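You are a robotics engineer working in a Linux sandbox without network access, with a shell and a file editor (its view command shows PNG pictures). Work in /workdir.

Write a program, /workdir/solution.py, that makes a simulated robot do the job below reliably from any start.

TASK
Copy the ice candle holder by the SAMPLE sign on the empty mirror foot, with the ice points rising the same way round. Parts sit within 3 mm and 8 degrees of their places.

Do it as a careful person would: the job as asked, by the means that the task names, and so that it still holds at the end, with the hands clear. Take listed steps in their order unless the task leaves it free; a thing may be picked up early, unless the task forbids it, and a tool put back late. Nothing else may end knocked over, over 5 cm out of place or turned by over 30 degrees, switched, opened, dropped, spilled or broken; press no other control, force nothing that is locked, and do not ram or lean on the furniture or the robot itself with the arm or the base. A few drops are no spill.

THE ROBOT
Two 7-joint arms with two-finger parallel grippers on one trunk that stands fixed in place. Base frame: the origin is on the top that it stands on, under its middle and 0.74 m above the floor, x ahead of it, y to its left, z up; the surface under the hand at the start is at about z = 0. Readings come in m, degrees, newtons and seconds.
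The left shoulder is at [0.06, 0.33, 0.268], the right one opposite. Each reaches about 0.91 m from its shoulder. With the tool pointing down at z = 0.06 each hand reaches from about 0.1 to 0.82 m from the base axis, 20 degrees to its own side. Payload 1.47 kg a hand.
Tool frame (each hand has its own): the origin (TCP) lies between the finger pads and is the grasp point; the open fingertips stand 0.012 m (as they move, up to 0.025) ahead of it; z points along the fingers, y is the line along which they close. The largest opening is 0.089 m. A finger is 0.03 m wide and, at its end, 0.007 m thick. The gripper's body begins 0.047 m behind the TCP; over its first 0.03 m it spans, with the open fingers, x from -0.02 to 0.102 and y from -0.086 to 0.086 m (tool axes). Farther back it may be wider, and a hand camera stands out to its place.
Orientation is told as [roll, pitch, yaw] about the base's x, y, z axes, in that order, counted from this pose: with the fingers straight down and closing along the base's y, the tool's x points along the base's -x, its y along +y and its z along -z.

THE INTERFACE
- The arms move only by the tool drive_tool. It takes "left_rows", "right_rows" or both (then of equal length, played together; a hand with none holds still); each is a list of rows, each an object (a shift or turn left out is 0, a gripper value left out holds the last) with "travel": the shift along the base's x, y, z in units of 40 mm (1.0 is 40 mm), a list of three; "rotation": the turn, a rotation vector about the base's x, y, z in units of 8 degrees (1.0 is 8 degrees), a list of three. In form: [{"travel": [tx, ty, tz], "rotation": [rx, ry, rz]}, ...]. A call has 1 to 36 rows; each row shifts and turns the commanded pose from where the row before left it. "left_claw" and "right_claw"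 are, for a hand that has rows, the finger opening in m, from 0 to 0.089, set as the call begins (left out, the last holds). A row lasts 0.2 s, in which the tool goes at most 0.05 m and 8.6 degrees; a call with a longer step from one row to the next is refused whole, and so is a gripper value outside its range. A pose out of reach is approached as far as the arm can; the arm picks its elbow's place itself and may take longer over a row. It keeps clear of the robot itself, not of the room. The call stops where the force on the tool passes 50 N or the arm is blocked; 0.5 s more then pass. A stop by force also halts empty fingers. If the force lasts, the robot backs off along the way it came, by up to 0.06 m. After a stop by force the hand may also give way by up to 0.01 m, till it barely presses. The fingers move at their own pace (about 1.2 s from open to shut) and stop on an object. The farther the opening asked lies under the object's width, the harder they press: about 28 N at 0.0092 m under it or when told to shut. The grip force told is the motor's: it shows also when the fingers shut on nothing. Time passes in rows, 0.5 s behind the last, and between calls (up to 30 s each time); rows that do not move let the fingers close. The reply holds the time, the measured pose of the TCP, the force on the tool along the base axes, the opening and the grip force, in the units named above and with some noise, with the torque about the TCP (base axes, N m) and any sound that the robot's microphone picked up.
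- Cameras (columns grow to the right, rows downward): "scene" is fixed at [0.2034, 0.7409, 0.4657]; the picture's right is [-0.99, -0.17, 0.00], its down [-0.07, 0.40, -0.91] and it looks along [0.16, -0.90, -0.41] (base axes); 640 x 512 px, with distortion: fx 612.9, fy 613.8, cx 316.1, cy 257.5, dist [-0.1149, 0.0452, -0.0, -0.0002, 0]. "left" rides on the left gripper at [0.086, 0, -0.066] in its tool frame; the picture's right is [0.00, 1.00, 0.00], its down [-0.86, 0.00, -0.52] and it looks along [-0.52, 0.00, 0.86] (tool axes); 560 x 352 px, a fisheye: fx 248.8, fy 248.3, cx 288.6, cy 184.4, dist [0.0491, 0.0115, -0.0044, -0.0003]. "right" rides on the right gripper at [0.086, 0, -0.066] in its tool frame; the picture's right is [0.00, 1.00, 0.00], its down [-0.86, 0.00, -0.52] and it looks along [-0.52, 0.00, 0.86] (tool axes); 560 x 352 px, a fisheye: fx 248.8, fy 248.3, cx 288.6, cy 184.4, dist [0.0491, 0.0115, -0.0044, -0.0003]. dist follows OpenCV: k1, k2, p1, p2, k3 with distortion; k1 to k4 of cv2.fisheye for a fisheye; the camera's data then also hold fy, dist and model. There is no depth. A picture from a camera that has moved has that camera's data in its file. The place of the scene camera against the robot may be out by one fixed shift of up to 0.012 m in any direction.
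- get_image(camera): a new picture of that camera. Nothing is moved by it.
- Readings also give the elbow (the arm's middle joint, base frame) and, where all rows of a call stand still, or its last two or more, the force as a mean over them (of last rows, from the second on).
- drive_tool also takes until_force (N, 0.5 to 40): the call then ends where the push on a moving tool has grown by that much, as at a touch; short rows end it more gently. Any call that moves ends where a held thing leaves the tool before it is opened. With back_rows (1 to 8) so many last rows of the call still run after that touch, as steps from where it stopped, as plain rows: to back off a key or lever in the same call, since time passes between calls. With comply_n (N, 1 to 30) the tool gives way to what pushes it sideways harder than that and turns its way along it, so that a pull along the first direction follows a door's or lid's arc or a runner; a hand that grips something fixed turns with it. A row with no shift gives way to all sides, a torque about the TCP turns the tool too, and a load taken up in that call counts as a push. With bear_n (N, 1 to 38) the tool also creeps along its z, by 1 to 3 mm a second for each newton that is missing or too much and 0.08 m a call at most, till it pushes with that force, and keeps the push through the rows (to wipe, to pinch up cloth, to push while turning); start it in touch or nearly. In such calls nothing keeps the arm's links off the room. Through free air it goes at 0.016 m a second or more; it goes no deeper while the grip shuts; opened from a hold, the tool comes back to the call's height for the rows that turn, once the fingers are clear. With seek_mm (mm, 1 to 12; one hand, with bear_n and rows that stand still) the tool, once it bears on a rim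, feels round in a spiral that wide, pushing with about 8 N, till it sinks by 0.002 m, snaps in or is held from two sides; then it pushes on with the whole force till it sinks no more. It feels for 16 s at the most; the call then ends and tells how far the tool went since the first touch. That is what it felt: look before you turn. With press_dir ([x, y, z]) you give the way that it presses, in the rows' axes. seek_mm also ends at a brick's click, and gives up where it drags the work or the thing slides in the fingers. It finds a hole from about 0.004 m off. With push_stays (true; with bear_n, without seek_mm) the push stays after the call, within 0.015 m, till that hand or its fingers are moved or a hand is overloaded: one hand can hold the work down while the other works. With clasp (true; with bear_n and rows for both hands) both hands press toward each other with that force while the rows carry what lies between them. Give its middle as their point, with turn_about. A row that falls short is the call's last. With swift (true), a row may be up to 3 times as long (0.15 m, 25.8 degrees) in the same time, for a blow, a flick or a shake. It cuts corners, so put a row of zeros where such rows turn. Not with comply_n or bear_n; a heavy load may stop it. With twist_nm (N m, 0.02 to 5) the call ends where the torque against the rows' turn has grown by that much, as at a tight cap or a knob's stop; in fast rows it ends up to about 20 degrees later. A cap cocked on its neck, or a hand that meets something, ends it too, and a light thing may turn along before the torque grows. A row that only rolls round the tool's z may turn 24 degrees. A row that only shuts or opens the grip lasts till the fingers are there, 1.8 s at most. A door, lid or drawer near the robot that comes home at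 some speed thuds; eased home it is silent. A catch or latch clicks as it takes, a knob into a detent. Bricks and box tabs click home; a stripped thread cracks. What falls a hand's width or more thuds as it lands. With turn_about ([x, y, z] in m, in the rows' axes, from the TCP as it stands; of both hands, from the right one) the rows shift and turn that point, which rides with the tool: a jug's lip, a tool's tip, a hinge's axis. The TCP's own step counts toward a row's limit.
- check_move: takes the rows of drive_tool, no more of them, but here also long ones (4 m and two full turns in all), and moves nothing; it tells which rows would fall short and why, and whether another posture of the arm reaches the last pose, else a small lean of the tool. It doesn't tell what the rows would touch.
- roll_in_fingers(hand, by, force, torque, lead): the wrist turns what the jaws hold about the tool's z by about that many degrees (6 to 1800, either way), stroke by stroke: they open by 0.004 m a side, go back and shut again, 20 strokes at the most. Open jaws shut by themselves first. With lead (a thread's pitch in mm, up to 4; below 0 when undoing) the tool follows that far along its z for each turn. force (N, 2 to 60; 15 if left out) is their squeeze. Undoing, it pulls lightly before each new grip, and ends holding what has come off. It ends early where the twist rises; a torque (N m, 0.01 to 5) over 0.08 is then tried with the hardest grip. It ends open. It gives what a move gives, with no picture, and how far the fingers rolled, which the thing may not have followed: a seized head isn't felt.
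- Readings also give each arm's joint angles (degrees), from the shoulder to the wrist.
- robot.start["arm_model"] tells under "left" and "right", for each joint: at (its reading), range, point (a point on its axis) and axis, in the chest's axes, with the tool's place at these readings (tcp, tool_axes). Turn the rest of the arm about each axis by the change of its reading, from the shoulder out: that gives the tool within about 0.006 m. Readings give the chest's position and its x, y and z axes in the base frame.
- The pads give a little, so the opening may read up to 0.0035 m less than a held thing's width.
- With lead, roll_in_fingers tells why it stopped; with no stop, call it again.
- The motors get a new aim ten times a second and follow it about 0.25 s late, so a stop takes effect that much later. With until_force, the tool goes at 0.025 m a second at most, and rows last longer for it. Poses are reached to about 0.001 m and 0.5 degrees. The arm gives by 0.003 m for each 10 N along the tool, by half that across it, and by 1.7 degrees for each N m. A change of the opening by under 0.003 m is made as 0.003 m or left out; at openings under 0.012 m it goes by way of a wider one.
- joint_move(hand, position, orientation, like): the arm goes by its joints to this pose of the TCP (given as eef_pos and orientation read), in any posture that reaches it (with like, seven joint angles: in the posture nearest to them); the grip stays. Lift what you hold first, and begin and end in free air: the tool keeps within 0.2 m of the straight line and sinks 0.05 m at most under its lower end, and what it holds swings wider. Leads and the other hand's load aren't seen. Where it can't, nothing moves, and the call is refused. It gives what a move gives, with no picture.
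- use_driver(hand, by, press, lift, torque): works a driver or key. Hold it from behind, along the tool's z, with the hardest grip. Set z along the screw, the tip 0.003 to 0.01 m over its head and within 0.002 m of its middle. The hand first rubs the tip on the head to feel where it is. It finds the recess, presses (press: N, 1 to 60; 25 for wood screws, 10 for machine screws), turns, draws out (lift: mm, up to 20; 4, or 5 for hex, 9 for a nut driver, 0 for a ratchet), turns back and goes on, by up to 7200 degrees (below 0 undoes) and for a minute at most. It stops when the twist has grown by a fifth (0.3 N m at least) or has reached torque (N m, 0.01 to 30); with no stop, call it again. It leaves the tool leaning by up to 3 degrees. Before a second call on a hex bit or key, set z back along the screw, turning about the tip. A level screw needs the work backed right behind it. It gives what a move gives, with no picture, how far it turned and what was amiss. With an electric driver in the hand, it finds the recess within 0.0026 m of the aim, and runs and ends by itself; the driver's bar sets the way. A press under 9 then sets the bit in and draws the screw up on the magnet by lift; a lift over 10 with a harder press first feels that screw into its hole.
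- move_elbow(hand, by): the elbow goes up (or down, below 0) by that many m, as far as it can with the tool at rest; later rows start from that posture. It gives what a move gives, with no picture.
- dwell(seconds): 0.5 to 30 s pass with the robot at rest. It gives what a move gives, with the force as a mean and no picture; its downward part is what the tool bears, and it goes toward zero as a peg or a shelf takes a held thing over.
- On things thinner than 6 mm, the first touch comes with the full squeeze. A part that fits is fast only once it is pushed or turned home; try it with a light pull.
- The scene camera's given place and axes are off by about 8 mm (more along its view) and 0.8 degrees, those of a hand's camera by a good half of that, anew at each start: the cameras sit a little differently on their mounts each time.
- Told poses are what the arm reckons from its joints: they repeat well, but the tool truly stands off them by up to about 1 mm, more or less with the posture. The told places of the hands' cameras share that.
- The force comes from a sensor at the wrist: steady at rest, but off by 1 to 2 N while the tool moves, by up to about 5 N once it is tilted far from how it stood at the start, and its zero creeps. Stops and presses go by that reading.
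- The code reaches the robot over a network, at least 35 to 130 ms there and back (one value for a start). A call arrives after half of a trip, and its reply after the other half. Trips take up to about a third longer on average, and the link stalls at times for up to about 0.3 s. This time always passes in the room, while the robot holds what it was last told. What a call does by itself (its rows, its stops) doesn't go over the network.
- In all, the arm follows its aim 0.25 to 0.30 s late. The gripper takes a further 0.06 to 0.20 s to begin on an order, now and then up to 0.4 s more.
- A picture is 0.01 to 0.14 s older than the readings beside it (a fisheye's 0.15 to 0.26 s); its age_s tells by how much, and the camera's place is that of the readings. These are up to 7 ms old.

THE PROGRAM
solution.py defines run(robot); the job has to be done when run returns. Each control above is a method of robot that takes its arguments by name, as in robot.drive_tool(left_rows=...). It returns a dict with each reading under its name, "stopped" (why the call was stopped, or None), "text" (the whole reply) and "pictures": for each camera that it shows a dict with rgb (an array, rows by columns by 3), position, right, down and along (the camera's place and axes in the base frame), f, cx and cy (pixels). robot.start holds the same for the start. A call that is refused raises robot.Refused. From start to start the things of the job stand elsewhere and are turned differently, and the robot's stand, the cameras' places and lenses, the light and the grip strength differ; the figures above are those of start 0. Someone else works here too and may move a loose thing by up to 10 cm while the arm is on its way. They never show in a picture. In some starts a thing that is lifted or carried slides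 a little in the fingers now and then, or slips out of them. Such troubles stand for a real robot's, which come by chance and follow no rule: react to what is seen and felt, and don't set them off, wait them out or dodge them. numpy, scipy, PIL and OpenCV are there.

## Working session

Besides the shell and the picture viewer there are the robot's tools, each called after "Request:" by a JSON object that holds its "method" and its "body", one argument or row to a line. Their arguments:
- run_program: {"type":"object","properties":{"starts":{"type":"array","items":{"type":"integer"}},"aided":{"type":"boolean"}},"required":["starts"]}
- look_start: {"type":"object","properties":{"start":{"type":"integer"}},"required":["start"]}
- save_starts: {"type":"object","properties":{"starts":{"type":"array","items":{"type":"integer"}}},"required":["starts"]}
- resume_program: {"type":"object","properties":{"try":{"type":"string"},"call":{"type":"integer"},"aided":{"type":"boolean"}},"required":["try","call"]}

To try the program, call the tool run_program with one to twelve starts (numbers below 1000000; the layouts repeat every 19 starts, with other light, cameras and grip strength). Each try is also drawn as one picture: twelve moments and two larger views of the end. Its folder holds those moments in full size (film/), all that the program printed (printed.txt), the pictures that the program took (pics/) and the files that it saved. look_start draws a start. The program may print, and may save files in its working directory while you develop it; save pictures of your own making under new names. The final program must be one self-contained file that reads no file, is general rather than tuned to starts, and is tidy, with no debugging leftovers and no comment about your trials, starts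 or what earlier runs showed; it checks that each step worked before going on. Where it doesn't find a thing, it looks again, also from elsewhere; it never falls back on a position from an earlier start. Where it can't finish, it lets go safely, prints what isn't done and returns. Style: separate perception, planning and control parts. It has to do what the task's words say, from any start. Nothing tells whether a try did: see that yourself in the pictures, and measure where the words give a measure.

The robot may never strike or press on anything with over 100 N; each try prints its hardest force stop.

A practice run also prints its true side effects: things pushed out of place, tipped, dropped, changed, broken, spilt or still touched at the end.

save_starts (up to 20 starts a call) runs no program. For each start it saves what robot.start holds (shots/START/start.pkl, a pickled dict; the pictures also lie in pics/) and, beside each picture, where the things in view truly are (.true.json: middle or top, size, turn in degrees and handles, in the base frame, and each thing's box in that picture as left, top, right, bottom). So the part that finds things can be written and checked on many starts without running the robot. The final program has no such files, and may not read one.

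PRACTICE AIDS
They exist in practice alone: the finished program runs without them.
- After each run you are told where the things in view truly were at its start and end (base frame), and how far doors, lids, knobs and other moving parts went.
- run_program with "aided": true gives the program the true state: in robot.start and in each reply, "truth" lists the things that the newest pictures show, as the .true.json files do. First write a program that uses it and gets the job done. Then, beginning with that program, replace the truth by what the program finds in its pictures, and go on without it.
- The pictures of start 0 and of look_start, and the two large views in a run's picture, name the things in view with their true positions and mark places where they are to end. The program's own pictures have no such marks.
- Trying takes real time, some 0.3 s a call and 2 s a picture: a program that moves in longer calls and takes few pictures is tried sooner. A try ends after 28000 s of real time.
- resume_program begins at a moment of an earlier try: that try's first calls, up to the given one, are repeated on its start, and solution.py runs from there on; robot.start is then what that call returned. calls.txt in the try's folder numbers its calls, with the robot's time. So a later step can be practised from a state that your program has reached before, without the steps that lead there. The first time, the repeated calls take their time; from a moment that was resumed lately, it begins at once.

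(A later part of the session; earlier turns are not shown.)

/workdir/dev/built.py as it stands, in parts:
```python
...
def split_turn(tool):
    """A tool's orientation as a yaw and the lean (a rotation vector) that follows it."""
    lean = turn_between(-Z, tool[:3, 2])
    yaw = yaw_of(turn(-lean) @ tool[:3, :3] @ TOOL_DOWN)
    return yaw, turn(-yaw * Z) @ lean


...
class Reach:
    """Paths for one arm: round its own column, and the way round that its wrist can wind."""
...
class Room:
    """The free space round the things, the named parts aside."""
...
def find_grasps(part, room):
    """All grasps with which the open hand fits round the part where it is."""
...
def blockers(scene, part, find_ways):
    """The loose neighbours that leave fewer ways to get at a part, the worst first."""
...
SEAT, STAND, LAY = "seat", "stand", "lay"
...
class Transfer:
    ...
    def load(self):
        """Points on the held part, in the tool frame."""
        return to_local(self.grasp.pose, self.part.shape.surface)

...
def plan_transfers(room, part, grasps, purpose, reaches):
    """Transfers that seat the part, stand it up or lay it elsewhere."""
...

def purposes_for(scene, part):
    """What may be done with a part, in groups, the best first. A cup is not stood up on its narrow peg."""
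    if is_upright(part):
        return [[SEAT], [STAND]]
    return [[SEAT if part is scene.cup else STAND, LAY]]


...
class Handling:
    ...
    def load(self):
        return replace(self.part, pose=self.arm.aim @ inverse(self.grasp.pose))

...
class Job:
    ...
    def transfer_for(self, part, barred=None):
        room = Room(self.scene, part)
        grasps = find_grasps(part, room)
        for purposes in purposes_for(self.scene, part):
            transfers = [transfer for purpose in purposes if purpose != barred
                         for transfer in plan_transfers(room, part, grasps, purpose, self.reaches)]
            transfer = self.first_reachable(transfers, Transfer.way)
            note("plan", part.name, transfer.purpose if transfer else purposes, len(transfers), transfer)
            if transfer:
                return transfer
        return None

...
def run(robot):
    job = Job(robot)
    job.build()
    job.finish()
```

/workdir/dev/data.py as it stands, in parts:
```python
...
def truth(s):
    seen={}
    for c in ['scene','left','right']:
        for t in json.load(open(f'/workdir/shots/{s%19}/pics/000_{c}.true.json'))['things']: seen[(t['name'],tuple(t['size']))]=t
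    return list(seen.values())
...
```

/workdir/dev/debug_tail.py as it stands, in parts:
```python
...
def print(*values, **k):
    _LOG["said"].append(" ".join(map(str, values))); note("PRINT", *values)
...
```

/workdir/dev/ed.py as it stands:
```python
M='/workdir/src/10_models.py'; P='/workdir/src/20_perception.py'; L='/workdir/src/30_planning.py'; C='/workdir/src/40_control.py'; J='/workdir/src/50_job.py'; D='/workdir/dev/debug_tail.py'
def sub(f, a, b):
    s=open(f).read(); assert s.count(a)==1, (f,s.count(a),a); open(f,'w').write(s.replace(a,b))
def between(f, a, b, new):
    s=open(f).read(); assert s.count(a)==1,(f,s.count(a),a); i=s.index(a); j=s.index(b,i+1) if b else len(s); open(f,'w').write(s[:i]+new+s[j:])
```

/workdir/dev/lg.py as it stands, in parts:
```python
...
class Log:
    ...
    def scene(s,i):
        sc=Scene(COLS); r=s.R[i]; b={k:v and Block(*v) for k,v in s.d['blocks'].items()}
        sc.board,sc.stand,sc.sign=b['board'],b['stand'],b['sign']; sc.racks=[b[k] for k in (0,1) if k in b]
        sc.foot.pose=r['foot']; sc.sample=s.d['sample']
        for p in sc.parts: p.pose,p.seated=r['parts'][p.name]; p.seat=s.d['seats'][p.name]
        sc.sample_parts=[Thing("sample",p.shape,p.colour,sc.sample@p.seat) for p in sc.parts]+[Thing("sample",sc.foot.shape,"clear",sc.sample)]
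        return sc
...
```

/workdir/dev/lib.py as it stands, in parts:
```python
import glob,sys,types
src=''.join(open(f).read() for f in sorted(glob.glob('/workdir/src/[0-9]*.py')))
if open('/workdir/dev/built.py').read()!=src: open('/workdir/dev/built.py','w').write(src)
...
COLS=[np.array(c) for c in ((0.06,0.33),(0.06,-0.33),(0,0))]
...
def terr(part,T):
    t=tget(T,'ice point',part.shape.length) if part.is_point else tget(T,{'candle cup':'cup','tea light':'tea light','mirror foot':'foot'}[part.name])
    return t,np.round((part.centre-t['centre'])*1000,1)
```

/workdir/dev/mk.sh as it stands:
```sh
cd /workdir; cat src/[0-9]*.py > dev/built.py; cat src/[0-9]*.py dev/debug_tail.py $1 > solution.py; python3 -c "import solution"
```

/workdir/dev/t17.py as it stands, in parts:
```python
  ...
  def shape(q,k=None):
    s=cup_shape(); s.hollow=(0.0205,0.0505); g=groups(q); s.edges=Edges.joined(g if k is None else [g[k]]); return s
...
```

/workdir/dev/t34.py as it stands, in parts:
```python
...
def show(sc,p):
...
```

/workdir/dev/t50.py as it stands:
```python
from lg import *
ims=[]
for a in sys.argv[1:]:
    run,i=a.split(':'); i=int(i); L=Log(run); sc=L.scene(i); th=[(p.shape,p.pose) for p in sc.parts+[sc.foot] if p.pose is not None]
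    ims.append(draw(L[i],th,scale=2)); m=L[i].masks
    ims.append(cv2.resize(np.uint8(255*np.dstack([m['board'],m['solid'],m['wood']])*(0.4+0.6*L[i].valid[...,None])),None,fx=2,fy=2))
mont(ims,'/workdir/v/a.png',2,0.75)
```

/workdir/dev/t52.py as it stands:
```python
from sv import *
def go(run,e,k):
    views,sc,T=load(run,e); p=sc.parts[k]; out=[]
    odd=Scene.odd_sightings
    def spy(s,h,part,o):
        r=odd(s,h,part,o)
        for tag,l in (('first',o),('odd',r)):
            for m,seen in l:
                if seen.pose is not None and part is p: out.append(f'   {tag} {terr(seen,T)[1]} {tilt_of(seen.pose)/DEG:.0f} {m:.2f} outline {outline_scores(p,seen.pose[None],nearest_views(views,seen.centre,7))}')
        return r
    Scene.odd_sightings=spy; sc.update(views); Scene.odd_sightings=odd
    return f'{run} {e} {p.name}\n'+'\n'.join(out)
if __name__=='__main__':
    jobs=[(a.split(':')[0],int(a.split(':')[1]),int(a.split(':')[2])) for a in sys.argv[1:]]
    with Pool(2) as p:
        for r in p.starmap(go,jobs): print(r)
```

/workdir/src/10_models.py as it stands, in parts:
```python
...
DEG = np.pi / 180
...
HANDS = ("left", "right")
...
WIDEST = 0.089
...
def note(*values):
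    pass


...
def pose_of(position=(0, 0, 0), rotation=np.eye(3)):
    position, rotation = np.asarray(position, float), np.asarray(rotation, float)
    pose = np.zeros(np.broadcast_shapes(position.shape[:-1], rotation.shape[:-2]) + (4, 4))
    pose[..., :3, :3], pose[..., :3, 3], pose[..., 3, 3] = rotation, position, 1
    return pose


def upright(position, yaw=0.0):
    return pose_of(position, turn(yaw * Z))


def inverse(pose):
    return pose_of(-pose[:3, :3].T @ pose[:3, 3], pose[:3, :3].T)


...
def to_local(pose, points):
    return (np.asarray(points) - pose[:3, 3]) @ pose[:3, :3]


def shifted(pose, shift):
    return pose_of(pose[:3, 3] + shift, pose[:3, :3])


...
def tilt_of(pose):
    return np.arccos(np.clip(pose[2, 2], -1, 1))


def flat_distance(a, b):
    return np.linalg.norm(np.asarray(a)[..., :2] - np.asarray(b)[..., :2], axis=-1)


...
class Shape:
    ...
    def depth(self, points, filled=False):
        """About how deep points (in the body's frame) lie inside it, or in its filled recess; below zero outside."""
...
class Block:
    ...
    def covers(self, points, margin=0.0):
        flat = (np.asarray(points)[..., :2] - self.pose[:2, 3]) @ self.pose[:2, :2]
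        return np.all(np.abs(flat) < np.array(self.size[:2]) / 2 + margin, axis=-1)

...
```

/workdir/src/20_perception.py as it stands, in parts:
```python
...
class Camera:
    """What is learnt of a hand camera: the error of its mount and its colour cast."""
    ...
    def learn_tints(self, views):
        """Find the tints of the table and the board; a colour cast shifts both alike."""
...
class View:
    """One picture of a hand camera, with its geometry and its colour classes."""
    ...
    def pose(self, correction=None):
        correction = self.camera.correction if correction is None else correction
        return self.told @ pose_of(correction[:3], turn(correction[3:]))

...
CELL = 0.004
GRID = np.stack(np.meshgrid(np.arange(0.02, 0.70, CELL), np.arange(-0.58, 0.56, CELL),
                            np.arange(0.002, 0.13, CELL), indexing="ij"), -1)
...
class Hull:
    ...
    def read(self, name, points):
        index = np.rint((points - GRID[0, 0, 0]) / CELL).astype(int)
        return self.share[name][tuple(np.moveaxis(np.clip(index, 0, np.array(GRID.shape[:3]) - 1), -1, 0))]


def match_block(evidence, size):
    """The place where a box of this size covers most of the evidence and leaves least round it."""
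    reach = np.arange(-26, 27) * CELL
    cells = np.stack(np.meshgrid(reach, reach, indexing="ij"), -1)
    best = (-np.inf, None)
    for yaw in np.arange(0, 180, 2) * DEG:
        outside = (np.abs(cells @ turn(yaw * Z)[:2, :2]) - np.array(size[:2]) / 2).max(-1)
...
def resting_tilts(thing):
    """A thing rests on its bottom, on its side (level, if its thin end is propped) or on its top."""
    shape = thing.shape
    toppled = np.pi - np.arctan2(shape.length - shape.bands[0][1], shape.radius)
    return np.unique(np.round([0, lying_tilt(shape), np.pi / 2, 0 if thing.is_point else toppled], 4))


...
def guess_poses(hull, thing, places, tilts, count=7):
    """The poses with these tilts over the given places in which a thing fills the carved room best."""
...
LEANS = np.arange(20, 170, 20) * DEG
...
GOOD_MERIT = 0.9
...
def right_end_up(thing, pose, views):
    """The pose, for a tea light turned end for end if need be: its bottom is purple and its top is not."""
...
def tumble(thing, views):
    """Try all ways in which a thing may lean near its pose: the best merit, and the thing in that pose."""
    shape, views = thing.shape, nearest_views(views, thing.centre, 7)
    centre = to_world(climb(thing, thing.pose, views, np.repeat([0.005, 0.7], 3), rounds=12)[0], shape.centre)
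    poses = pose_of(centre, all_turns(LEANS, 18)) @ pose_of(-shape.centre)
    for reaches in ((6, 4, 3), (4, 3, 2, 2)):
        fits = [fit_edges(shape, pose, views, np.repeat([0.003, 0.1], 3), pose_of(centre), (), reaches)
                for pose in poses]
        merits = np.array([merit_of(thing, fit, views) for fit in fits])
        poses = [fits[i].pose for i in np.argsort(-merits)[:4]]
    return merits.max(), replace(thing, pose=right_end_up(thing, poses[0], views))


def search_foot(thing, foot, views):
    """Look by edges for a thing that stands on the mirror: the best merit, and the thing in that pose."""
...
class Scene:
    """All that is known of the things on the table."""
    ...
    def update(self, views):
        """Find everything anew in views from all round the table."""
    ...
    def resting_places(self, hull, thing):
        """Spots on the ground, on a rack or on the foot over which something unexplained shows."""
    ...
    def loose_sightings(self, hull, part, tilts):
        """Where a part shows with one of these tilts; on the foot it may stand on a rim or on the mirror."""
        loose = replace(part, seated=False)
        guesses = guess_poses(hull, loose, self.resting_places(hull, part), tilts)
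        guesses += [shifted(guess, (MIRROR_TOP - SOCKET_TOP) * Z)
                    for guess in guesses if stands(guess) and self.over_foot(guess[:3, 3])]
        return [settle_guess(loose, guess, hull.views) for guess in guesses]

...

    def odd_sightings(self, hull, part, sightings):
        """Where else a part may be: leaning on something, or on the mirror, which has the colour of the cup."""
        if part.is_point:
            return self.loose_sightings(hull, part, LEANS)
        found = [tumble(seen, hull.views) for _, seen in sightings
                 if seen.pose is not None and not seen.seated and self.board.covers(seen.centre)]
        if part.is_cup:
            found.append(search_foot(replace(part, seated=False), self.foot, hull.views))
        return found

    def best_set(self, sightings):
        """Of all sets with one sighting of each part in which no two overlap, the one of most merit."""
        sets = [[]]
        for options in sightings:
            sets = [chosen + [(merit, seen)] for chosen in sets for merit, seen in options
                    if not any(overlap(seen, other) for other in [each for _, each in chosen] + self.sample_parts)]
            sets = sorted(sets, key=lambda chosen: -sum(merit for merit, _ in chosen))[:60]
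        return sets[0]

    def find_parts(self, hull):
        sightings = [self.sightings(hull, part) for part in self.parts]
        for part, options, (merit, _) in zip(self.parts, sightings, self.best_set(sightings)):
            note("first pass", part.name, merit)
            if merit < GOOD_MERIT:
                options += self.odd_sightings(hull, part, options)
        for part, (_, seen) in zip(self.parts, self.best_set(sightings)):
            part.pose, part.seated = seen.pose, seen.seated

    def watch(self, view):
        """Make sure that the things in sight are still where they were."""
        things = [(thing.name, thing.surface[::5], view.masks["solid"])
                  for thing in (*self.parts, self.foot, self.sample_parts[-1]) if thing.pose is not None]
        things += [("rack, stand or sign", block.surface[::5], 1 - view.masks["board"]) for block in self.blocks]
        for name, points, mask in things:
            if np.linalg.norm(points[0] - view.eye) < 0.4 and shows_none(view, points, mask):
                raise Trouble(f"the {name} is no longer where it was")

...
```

View /workdir/runs/036_start113/film.png

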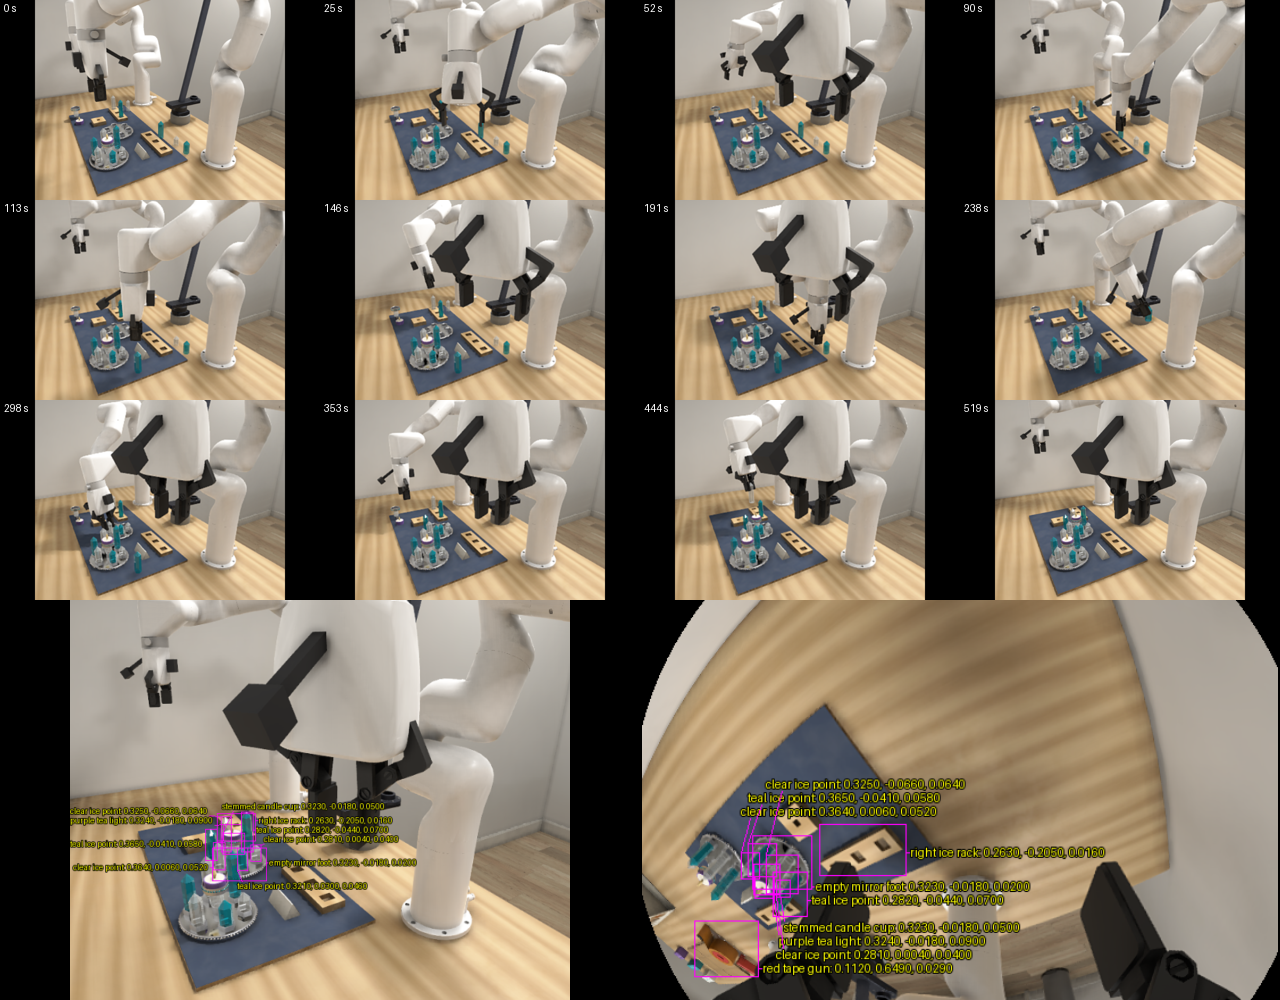

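```bash
cd /workdir/dev; cat t34.py; export OMP_NUM_THREADS=1; cat > t57.py <<'E'
from lg import *
L=Log('038_start113'); sc=L.scene(14); p=sc.points[0]
reaches={'left':Reach(np.array([.06,.33,.268]),1),'right':Reach(np.array([.06,-.33,.268]),-1)}
base=p.pose.copy()
for yaw in (0,-3,3,-6,6,-10,10,-15,15,-20,20,30):
    p.pose=base@upright((0,0,0),yaw*DEG); room=Room(sc,p); g=find_grasps(p,room)
    tr=plan_transfers(room,p,g,SEAT,reaches)
    print(yaw,len(g),len(tr),Counter(t.hand for t in tr),[b.name[:6] for b in blockers(sc,p,find_grasps)], sorted({round(split_turn(p.pose@x.pose)[0]/DEG) for x in g}))
E
python3 t57.py
```

```text
from lg import *
reaches={h:Reach(np.array([0.06,0.33*SIDE[h],0.268]),SIDE[h]) for h in HANDS}
def d(p): return f"{np.round(p[:3,3]*1000)} yaw {split_turn(p)[0]/DEG:.0f} lean {np.round(split_turn(p)[1][:2]/DEG)}"
def show(sc,p):
    room=Room(sc,p); t0=time.time(); g=find_grasps(p,room); print('  grasps',len(g),'%.1fs'%(time.time()-t0),'blockers',([b.name for b in blockers(sc,p,find_grasps)],[b.name for b in blockers(sc,p,find_pushes)]) if not g else '')
    for ps in purposes_for(sc,p):
        for pu in ps:
            t0=time.time(); T=plan_transfers(room,p,g,pu,reaches); print('  ',pu,len(T),'%.1fs'%(time.time()-t0))
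            for t in sorted(T,key=lambda t:t.cost)[:1]: print('     ',t.hand,round(t.cost,2),t.grasp.opening,held_length(p.shape,t.grasp.pose,t.grasp.width),d(t.origin@t.grasp.pose),'->',d(t.goal@t.grasp.pose),round(tilt_of(t.goal)/DEG))
    if is_lying(p):
        t0=time.time(); D=plan_pushes(room,p,reaches); print('   drags',len(D),'%.1fs'%(time.time()-t0))
        for t in sorted(D,key=lambda t:t.cost)[:1]: print('     ',t.hand,round(t.cost,2),d(t.start),t.shift*1000)
if __name__=='__main__':
  for a in sys.argv[1:]:
    run,i,k=a.split(':'); L=Log(run); i=int(i); sc=L.scene(i+1); p=sc.parts[int(k)]
    print(a,p.name,p.centre*1000,p.pose[:3,2]); show(sc,p)
0 41 220 Counter({'left': 110, 'right': 110}) ['78 mm '] [-134, -74, -14, 46, 106, 166]
-3 41 220 Counter({'left': 110, 'right': 110}) ['78 mm '] [-137, -77, -17, 43, 103, 163]
3 41 220 Counter({'left': 110, 'right': 110}) ['78 mm '] [-131, -71, -11, 49, 109, 169]
-6 42 232 Counter({'left': 116, 'right': 116}) ['78 mm '] [-140, -80, -20, 40, 100, 160]
6 40 220 Counter({'left': 110, 'right': 110}) ['78 mm '] [-128, -68, -8, 52, 112, 172]
-10 39 232 Counter({'left': 116, 'right': 116}) ['78 mm '] [-144, -84, -24, 36, 96, 156]
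10 38 242 Counter({'left': 121, 'right': 121}) ['78 mm '] [-124, -64, -4, 56, 116, 176]
-15 44 242 Counter({'left': 121, 'right': 121}) ['78 mm '] [-149, -89, -29, 31, 91, 151]
15 40 220 Counter({'left': 110, 'right': 110}) ['78 mm '] [-179, -119, -59, 1, 61, 121]
-20 45 266 Counter({'left': 133, 'right': 133}) ['78 mm '] [-154, -94, -34, 26, 86, 146]
20 43 220 Counter({'left': 110, 'right': 110}) ['78 mm '] [-174, -114, -54, 6, 66, 126]
30 44 232 Counter({'left': 116, 'right': 116}) ['78 mm '] [-164, -104, -44, 16, 76, 136]
```

```bash
cd /workdir/runs/036_start113/pics; ls | head -24; cat $(ls *.json | sed -n 5p)
```

```text
000_left.json
000_left.png
000_right.json
000_right.png
000_scene.json
000_scene.png
005_left.json
005_left.png
008_left.json
008_left.png
010_left.json
010_left.png
012_left.json
012_left.png
015_left.json
015_left.png
018_left.json
018_left.png
021_left.json
021_left.png
025_right.json
025_right.png
028_right.json
028_right.png
{"position": [0.201, 0.0299, 0.3015], "right": [-0.9853, 0.1706, 0.0046], "down": [0.1652, 0.9472, 0.2747], "along": [0.0424, 0.2713, -0.9616], "f": 248.8, "cx": 288.6, "cy": 184.4, "fy": 248.3, "dist": [0.0491, 0.0115, -0.0044, -0.0003], "model": "fisheye", "age_s": 0.187}
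```

```bash
cd /workdir/dev; export OMP_NUM_THREADS=1; cat > pv.py <<'E'
# replay a survey of an unaided run from its saved pictures: pv.py RUN firstview
from lg import *
import json, built
from PIL import Image
def views_of(run,first,count=14,cams=None):
    L=Log('038_start113'); mount=inverse(L[0].told)@L[0].tool
    fs=sorted(f for f in glob.glob(f'/workdir/runs/{run}/pics/*.json') if '/000_' not in f)[first:first+count]
    cams=cams or {h:Camera() for h in HANDS}; views=[]
    for f in fs:
        pic=json.load(open(f)); pic['rgb']=np.array(Image.open(f[:-4]+'png').convert('RGB')); h='left' if 'left' in f else 'right'
        told=pose_of(pic['position'],Rotation.from_matrix(np.column_stack([pic[k] for k in ('right','down','along')])).as_matrix())
        views.append(View(pic,cams[h],told@mount,WIDEST))
    for c in cams.values():
        own=[v for v in views if v.camera is c]
        if own: c.learn_tints(own)
    return views
if __name__=='__main__':
    views=views_of(sys.argv[1],int(sys.argv[2])); sc=Scene(COLS); out=[]; built.note=lambda *a: out.append(a); sc.update(views)
    for p in sc.parts: print(p.name,None if p.pose is None else (p.centre*1000,round(tilt_of(p.pose)/DEG),p.seated))
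    for a in out:
        if a[0]=='option' and len(sys.argv)>3 and a[1].name.startswith(sys.argv[3]): print(a[1].centre*1000,round(tilt_of(a[1].pose)/DEG),round(a[2],2),round(a[3],2))
    print([(b.pose[:2,3],b.size) for b in sc.blocks])
    pickle.dump(sc,open('/tmp/sc.pkl','wb'))
E
python3 pv.py 036_start113 0 42
```

```text
42 mm clear ice point (array([140.95, 175.87,  21.04]), 0, False)
54 mm teal ice point (array([138.97, 242.26,  26.99]), 0, False)
66 mm clear ice point (array([ 191.63, -234.61,   41.16]), 0, False)
78 mm teal ice point (array([174.3 , 107.8 ,  47.06]), 0, False)
90 mm clear ice point (array([ 265.32, -266.12,   57.16]), 0, False)
102 mm teal ice point (array([ 262.02, -146.  ,   63.09]), 0, False)
candle cup (array([ 467.49, -263.94,   38.96]), 0, False)
tea light (array([ 461.75, -193.33,   27.86]), 0, False)
[ 191.79 -234.5    29.03] 0 0.37 0.31
[ 189.59 -246.02   18.39] 85 0.49 0.25
[ 191.18 -239.81   15.15] 91 0.43 0.21
[ 463.09 -201.29   21.98] 76 0.41 0.18
[ 264.51 -275.74   33.05] 88 0.43 0.24
[ 186.96 -235.97   14.53] 88 0.4 0.19
[140.95 175.87  21.04] 0 0.9 0.4
[(array([0.22, 0.14]), (0.17, 0.05, 0.015)), (array([ 0.26, -0.21]), (0.17, 0.05, 0.015)), (array([ 0.38, -0.15]), (0.06, 0.06, 0.02)), (array([0.29, 0.18]), (0.072, 0.032, 0.028))]
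```

```bash
cd /workdir/dev; export OMP_NUM_THREADS=1; cat > t58.py <<'E'
from t34 import *
sc=pickle.load(open('/tmp/sc.pkl','rb')); p=sc.points[0]; base=p.pose.copy(); print(base)
show(sc,p)
for dx,dy,dz in ((0,0,0),(-.001,0,0),(.001,0,0),(0,.001,0),(0,-.001,0),(0,0,-.0003),(0,0,.0003)):
    p.pose=shifted(base,(dx,dy,dz)); room=Room(sc,p); g=find_grasps(p,room); print(dx,dy,dz,len(g),len(plan_transfers(room,p,g,SEAT,reaches)))
E
python3 t58.py; sed -n 34,110p ../runs/036_start113/calls.txt | tr '\n' ';'
```

```text
[[ 0.72  0.69 -0.    0.14]
 [-0.69  0.72 -0.    0.18]
 [-0.    0.    1.    0.  ]
 [ 0.    0.    0.    1.  ]]
  grasps 41 0.3s blockers 
   seat 220 0.1s
      right 3.89 0.038 0.013000000000000001 [141. 176.  42.] yaw 166 lean [-0.  0.] -> [281.   4.  60.] yaw -178 lean [0. 0.] 0
   stand 3092 1.1s
      right 3.95 0.038 0.017 [141. 176.  38.] yaw 166 lean [-0.  0.] -> [452.  20.  46.] yaw 180 lean [0. 0.] 0
0 0 0 41 220
-0.001 0 0 41 220
0.001 0 0 41 220
0 0.001 0 41 220
0 -0.001 0 41 220
0 0 -0.0003 37 220
0 0 0.0003 43 220
34 52.1 s drive_tool;35 52.2 s get_image;36 76.8 s drive_tool;37 78.0 s move_elbow;38 78.1 s check_move;39 78.1 s check_move;40 82.3 s drive_tool;41 82.4 s get_image;42 83.8 s drive_tool;43 85.2 s drive_tool;44 85.3 s get_image;45 86.6 s drive_tool;46 89.6 s drive_tool;47 91.3 s drive_tool;48 92.1 s drive_tool;49 94.9 s drive_tool;50 95.2 s check_move;51 98.1 s drive_tool;52 98.2 s get_image;53 99.9 s drive_tool;54 100.0 s get_image;55 106.0 s drive_tool;56 106.0 s get_image;57 109.1 s drive_tool;58 110.4 s drive_tool;59 111.2 s drive_tool;60 113.2 s drive_tool;61 113.2 s get_image;62 118.8 s drive_tool;63 118.8 s get_image;64 120.0 s move_elbow;65 122.7 s drive_tool;66 122.8 s get_image;67 124.8 s drive_tool;68 124.8 s get_image;69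 127.2 s drive_tool;70 127.3 s get_image;71 128.3 s move_elbow;72 131.0 s drive_tool;73 131.1 s get_image;74 132.5 s move_elbow;75 134.4 s drive_tool;76 134.5 s get_image;77 136.9 s drive_tool;78 136.9 s get_image;79 139.3 s drive_tool;80 140.3 s move_elbow;81 146.2 s drive_tool;82 146.3 s get_image;83 147.7 s move_elbow;84 150.5 s drive_tool;85 150.6 s get_image;86 151.5 s move_elbow;87 153.5 s drive_tool;88 153.6 s get_image;89 155.9 s drive_tool;90 156.0 s get_image;91 158.8 s drive_tool;92 158.8 s get_image;93 160.3 s move_elbow;94 162.3 s drive_tool;95 162.4 s get_image;96 164.8 s drive_tool;97 164.8 s get_image;98 179.4 s check_move;99 179.4 s check_move;100 183.6 s drive_tool;101 183.7 s get_image;102 185.1 s drive_tool;103 186.9 s drive_tool;104 187.0 s get_image;105 188.3 s drive_tool;106 190.8 s drive_tool;107 192.6 s drive_tool;108 193.4 s drive_tool;109 196.3 s drive_tool;110 196.7 s check_move;
```

```bash
cd /workdir/dev; export OMP_NUM_THREADS=1; cat data.py | head -20; ls -d ../runs/*_start1[01]?; cat > t59.py <<'E'
# rank of the true guess in first surveys
from pv import *
from multiprocessing import Pool
def go(run):
    views=views_of(run,0); sc=Scene(COLS); T=truth(int(run.split('start')[1])%19); out=[]
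    def spy(s,hull):
        for p in s.parts:
            g=guess_poses(hull,p,s.resting_places(hull,p),resting_tilts(p),count=14); r='-'
            for k,pose in enumerate(g):
                t,e=terr(replace(p,pose=pose),T)
                if np.abs(e).max()<7 and abs(tilt_of(pose)/DEG-t['tilt'])<20: r=k; break
            out.append(r)
    Scene.find_parts=spy; sc.update(views)
    return f"{run} L{int(run.split('start')[1])%19} {out}"
if __name__=='__main__':
    with Pool(2) as p:
        for r in p.imap(go,sys.argv[1:]): print(r,flush=True)
E
time python3 t59.py $(cd ../runs; ls -d 036_* 035_*)
```

```text
import pickle,json,glob,numpy as np
def truth(s):
    seen={}
    for c in ['scene','left','right']:
        for t in json.load(open(f'/workdir/shots/{s%19}/pics/000_{c}.true.json'))['things']: seen[(t['name'],tuple(t['size']))]=t
    return list(seen.values())
def tget(T,name,L=None): return [t for t in T if name in t['name'] and (L is None or abs(t['size'][2]-L)<.002)][0]
../runs/019_start100
../runs/019_start101
../runs/019_start102
../runs/019_start103
../runs/019_start104
../runs/019_start105
../runs/019_start106
../runs/019_start107
../runs/019_start108
../runs/019_start109
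../runs/036_start110
../runs/036_start111
../runs/036_start112
../runs/036_start113
../runs/036_start114
../runs/036_start115
../runs/036_start116
../runs/036_start117
../runs/036_start118
../runs/036_start119
../runs/037_start114
../runs/038_start110
../runs/038_start113
../runs/038_start115
035_start5002 L5 [0, 0, 0, 0, 1, 0, 0, 0]
035_start5018 L2 [0, 1, 1, 0, 0, 0, 1, 2]
035_start5027 L11 [0, 0, 0, 0, 1, 0, 0, 1]
035_start5034 L18 [6, 0, 0, 0, 0, 1, 0, 0]
035_start5037 L2 [0, 1, 1, 0, 0, 0, 0, 0]
035_start5058 L4 [0, 0, 0, 0, 1, 0, 0, 1]
035_start5078 L5 [0, 0, 0, 0, 1, 0, 0, 0]
035_start5079 L6 [0, 0, 0, 0, 1, 1, 0, 0]
036_start110 L15 [0, 0, 0, 0, 0, 0, 0, 1]
036_start111 L16 [0, 0, 0, 0, 0, 1, 0, 0]
036_start112 L17 [1, 0, 0, 0, 1, 0, 0, '-']
036_start113 L18 [6, 0, 0, 0, 1, 1, 0, 0]
036_start114 L0 [0, 1, 0, 0, 0, 0, 0, 0]
036_start115 L1 [3, 0, 0, 0, 0, 0, 0, 1]
036_start116 L2 [0, 1, 2, 0, 0, 0, 1, 1]
036_start117 L3 [0, 0, 0, 0, 0, 0, 0, 0]
036_start118 L4 [0, 0, 0, 0, 1, 0, 0, 0]
036_start119 L5 [0, 0, 0, 0, 0, 0, 0, 1]
real	1m38.577s
user	3m0.300s
sys	0m8.534s
```

```bash
cd /workdir/dev; export OMP_NUM_THREADS=1; PYTHONPATH=. python3 - <<'E'
from ed import *
sub(P,'''        return self.share[name][tuple(np.moveaxis(np.clip(index, 0, np.array(GRID.shape[:3]) - 1), -1, 0))]
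''','''        return self.share[name][tuple(np.moveaxis(np.clip(index, 0, np.array(GRID.shape[:3]) - 1), -1, 0))]

    def erase(self, thing):
        """Take out what a thing that was found explains, so that fainter things stand out."""
        near = flat_distance(GRID[:, :, 0], thing.centre) < 0.07
        outside = thing.shape.depth(to_local(thing.pose, GRID[near]), filled=True) < -CELL
        for share in self.share.values():
            share[near] *= outside
''')
between(P,"    def odd_sightings(self","    def best_set(",'''    def odd_sightings(self, hull, part, sightings):
        """Where else a part may be: showing faintly, leaning on something, or on the mirror, which hides the cup."""
        found = self.loose_sightings(hull, part, resting_tilts(part))
        if part.is_point:
            return found + self.loose_sightings(hull, part, LEANS)
        found += [tumble(seen, hull.views) for _, seen in found if self.board.covers(seen.centre)]
        if part.is_cup:
            found.append(search_foot(replace(part, seated=False), self.foot, hull.views))
        return found

''')
sub(P,"    def odd_sightings(self, hull, part, sightings):","    def odd_sightings(self, hull, part):")
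between(P,"    def find_parts(self","    def watch(",'''    def find_parts(self, hull):
        """Find all parts; search once more for those that do not show well, with the others taken out."""
        sightings = [self.sightings(hull, part) for part in self.parts]
        first = self.best_set(sightings)
        for merit, seen in first:
            if merit >= GOOD_MERIT:
                hull.erase(seen)
        for part, options, (merit, _) in zip(self.parts, sightings, first):
            note("first pass", part.name, merit)
            if merit < GOOD_MERIT:
                options += self.odd_sightings(hull, part)
        for part, (_, seen) in zip(self.parts, self.best_set(sightings)):
            part.pose, part.seated = seen.pose, seen.seated

''')
E
grep -n -A14 "def odd_sightings" ../src/20_perception.py; cat > t60.py <<'E'
from pv import *
gp=built.guess_poses
built.guess_poses=lambda *a: gp(*a,count=5)
views=views_of('036_start113',0); sc=Scene(COLS); out=[]; built.note=lambda *a: out.append(a); sc.update(views)
for a in out:
    if a[0]=='first pass': print(a)
    if a[0]=='option' and a[1].name.startswith('42'): print(a[1].centre*1000,round(tilt_of(a[1].pose)/DEG),round(a[2],2),round(a[3],2))
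print(sc.points[0].centre,tilt_of(sc.points[0].pose))
E
python3 t60.py
```

```text
705:    def odd_sightings(self, hull, part):
706-        """Where else a part may be: showing faintly, leaning on something, or on the mirror, which hides the cup."""
707-        found = self.loose_sightings(hull, part, resting_tilts(part))
708-        if part.is_point:
709-            return found + self.loose_sightings(hull, part, LEANS)
710-        found += [tumble(seen, hull.views) for _, seen in found if self.board.covers(seen.centre)]
711-        if part.is_cup:
712-            found.append(search_foot(replace(part, seated=False), self.foot, hull.views))
713-        return found
714-
715-    def best_set(self, sightings):
716-        """Of all sets with one sighting of each part in which no two overlap, the one of most merit."""
717-        sets = [[]]
718-        for options in sightings:
719-            sets = [chosen + [(merit, seen)] for chosen in sets for merit, seen in options
[ 191.79 -234.5    29.03] 0 0.37 0.31
[ 189.59 -246.02   18.39] 85 0.49 0.25
[ 191.18 -239.81   15.15] 91 0.43 0.21
[ 463.09 -201.29   21.98] 76 0.41 0.18
[ 264.51 -275.74   33.05] 88 0.43 0.24
('first pass', '42 mm clear ice point', 0.65)
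[140.95 175.87  21.04] 0 0.9 0.4
[ 698.95 -525.02   12.4 ] 76 0.39 0.1
[701.51 460.63  12.37] 99 0.34 0.15
[ 697.02 -523.05   11.96] 89 0.44 0.13
[ 261.45 -279.04   44.  ] 0 0.25 0.12
[140.4  176.76  11.3 ] 173 0.67 0.47
[698.88 453.74  12.7 ] 117 0.39 0.23
[140.75 176.03  22.27] 9 0.92 0.31
[ 693.95 -521.85   13.84] 74 0.42 0.11
[ 692.51 -512.45   15.92] 121 0.42 0.14
('first pass', '54 mm teal ice point', np.float64(1.4679201247368243))
('first pass', '66 mm clear ice point', np.float64(1.2954800640549546))
('first pass', '78 mm teal ice point', np.float64(1.489336596711135))
('first pass', '90 mm clear ice point', np.float64(1.0894521681344487))
('first pass', '102 mm teal ice point', np.float64(1.3502469601384024))
('first pass', 'candle cup', np.float64(1.1466109544348382))
('first pass', 'tea light', np.float64(1.4400442593259828))
[0.14 0.18 0.02] 2.580956827951785e-08
```

```bash
cd /workdir/dev; export OMP_NUM_THREADS=1; python3 -c "import lib"; timeout 3000 python3 sv.py 037_start114:0:3 020_start42:0 017_start45 018_start51 012_start32 022_start63 023_start64 024_start71 025_start74 009_start13 009_start14 009_start16 009_start17 035_start5058 035_start5034 2>&1 | tr '\n' ';' | sed 's/blocks //g; s/worst //g; s/_start/_/g'
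```

```text
('037_114', 13)  1.2 4 56s;('037_114', 55) ;   BAD candle cup [-0.4  1.2 -3.3] tilt 69 true 72 3.3 4 46s;('020_42', 13)  0.9 4 68s;('017_45', 13)  1.5 4 17s;('017_45', 33)  1.3 4 14s;('018_51', 13)  0.7 4 19s;('018_51', 34)  1.0 4 14s;('018_51', 50)  0.7 4 13s;('012_32', 13)  1.2 4 18s;('022_63', 13) ;   BAD tea light [-2.9  9.7  0.8] tilt 143 true 130 9.7 4 19s;('022_63', 27)  1.4 4 11s;('022_63', 41)  1.9 4 11s;('023_64', 13)  0.9 4 61s;('023_64', 27)  0.7 4 60s;('023_64', 41)  0.8 4 60s;('024_71', 13) ;   BAD 90 mm clear ice point [ 0.8 -7.6 -5.5] tilt 132 true 48 7.6 4 23s;('024_71', 27) ;   BAD 90 mm clear ice point [ 0.6 -7.9 -6. ] tilt 132 true 48 7.9 4 15s;('024_71', 41) ;   BAD 90 mm clear ice point [ 0.5 -7.5 -5.9] tilt 133 true 48 7.5 4 14s;('025_74', 13)  1.1 4 18s;('025_74', 27)  1.2 4 17s;('025_74', 41)  1.0 4 15s;('009_13', 13)  1.0 4 18s;('009_14', 13)  0.9 4 17s;('009_16', 13)  1.0 4 17s;('009_17', 13)  0.9 4 17s;('035_5058', 13)  2.3 4 18s;('035_5058', 53)  2.0 4 13s;('035_5058', 79)  2.6 4 13s;('035_5034', 13)  0.9 4 23s;
```

```bash
cd /workdir/dev; export OMP_NUM_THREADS=1; sed -i "s#glob.glob('/workdir/src/\[0-9\]\*.py')#glob.glob(__import__('os').environ.get('SRC','/workdir/src')+'/[0-9]*.py')#" lib.py; SRC=/workdir/backup/src_v1 python3 sv.py 022_start63:0 024_start71 | tr '\n' ';'; echo; sed -i 's/def spy(s,h,part,o):/def spy(s,h,part):/; s/r=odd(s,h,part,o)/r=odd(s,h,part)/; s/((.first.,o),(.odd.,r))/(("odd",r),)/' t52.py; python3 t52.py 022_start63:13:7 024_start71:13:4 037_start114:55:6; python3 t50.py 024_start71:14 022_start63:14 >/dev/null
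```

```text
('022_start63', 13) ;   BAD tea light [-2.9  9.7  0.8] tilt 143 true 130 worst 9.7 blocks 4 19s;('024_start71', 13) ;   BAD 90 mm clear ice point [ 0.8 -7.6 -5.5] tilt 132 true 48 worst 7.6 blocks 4 23s;('024_start71', 27) ;   BAD 90 mm clear ice point [ 0.6 -7.9 -6. ] tilt 132 true 48 worst 7.9 blocks 4 13s;('024_start71', 41) ;   BAD 90 mm clear ice point [ 0.5 -7.5 -5.9] tilt 133 true 48 worst 7.5 blocks 4 13s;
022_start63 13 tea light

024_start71 13 90 mm clear ice point
   odd [ 26.2 397.6 -31.1] 77 0.34 outline [0.16]
   odd [ 28.3 321.7 -29.9] 71 0.30 outline [0.11]
   odd [ -4.5   8.5 -18.7] 82 0.61 outline [0.38]
   odd [ -2.4   0.6 -17.7] 101 0.73 outline [0.44]
   odd [ 32.4 403.9 -33.8] 99 0.35 outline [0.2]
   odd [  4.2 -34.4 -20.7] 103 0.40 outline [0.23]
   odd [ 38.5 316.3 -32.2] 97 0.30 outline [0.15]
   odd [ 0.8 -7.6 -5.5] 132 1.33 outline [0.75]
   odd [0.5 0.2 1.5] 48 1.17 outline [0.79]
   odd [-174.   469.2  -14.2] 44 0.66 outline [0.34]
   odd [-178.4 -128.7  -16.7] 149 0.64 outline [0.26]
   odd [  1.2 -16.5 -13.6] 132 0.82 outline [0.48]
   odd [-183.5 -111.3   -5.7] 41 0.51 outline [0.19]
   odd [-195.   449.   -16.4] 132 0.54 outline [0.2]
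037_start114 55 candle cup
   odd [  5.9 163.7 -19.7] 58 0.32 outline [0.18]
   odd [ 0.6 -4.8  6.2] 90 0.41 outline [0.2]
   odd [ 369.4 -543.2    1.3] 37 0.25 outline [0.18]
   odd [-0.4  1.2 -3.3] 69 0.72 outline [0.24]
   odd [ 23.3 228.3 -19.6] 69 0.23 outline [0.12]
   odd [ -1.4 155.8  -8.8] 107 0.34 outline [0.12]
   odd [369.3 497.2  -3.7] 35 0.20 outline [0.12]
   odd [  6.4 163.6 -27.9] 136 0.48 outline [0.24]
   odd [-0.5  1.  -3.3] 68 0.66 outline [0.23]
   odd [-0.5  1.  -3.3] 68 0.66 outline [0.23]
   odd [ 16.  212.5 -22.1] 156 0.50 outline [0.22]
   odd [  7.9 163.1  -8.6] 140 0.48 outline [0.19]
   odd [-0.2  8.   6.2] 2 0.31 outline [0.14]
```

```bash
cd /workdir/dev; export OMP_NUM_THREADS=1; PYTHONPATH=. python3 - <<'E'
from ed import *
sub(P,'''        poses = [fits[i].pose for i in np.argsort(-merits)[:4]]
    return merits.max(), replace(thing, pose=right_end_up(thing, poses[0], views))
''','''        best = [fits[i].pose for i in np.argsort(-merits)[:4]]
        poses = best + [shifted(pose, 0.003 * way) for pose in best for way in (X, -X, Y, -Y, Z, -Z)]
    return merits.max(), replace(thing, pose=right_end_up(thing, best[0], views))
''')
sub(L,"    return [[SEAT if part is scene.cup else STAND, LAY]]","    return [[SEAT if part.is_cup else STAND, LAY]]")
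sub(L,"def purposes_for(scene, part):","def purposes_for(part):")
sub(J,"purposes_for(self.scene, part)","purposes_for(part)")
E
sed -i 's/purposes_for(sc,p)/purposes_for(p)/' t34.py; python3 -c "import lib"; timeout 3000 python3 sv.py 037_start114 020_start42:0 023_start64:0 022_start63:1:2 025_start74:0:1 2>&1 | tr '\n' ';' | sed 's/blocks //g; s/worst //g; s/_start/_/g'
```

```text
('037_114', 13)  1.2 4 65s;('037_114', 27)  0.8 4 78s;('037_114', 41)  1.0 4 64s;('037_114', 55)  0.7 4 53s;('020_42', 13)  0.9 4 78s;('023_64', 13)  0.9 4 65s;('022_63', 27)  1.4 4 11s;('022_63', 41)  1.9 4 10s;('025_74', 13)  1.1 4 18s;('025_74', 27)  1.2 4 15s;
```

```bash
cd /workdir && sh dev/mk.sh
```

```text
(no output)
```

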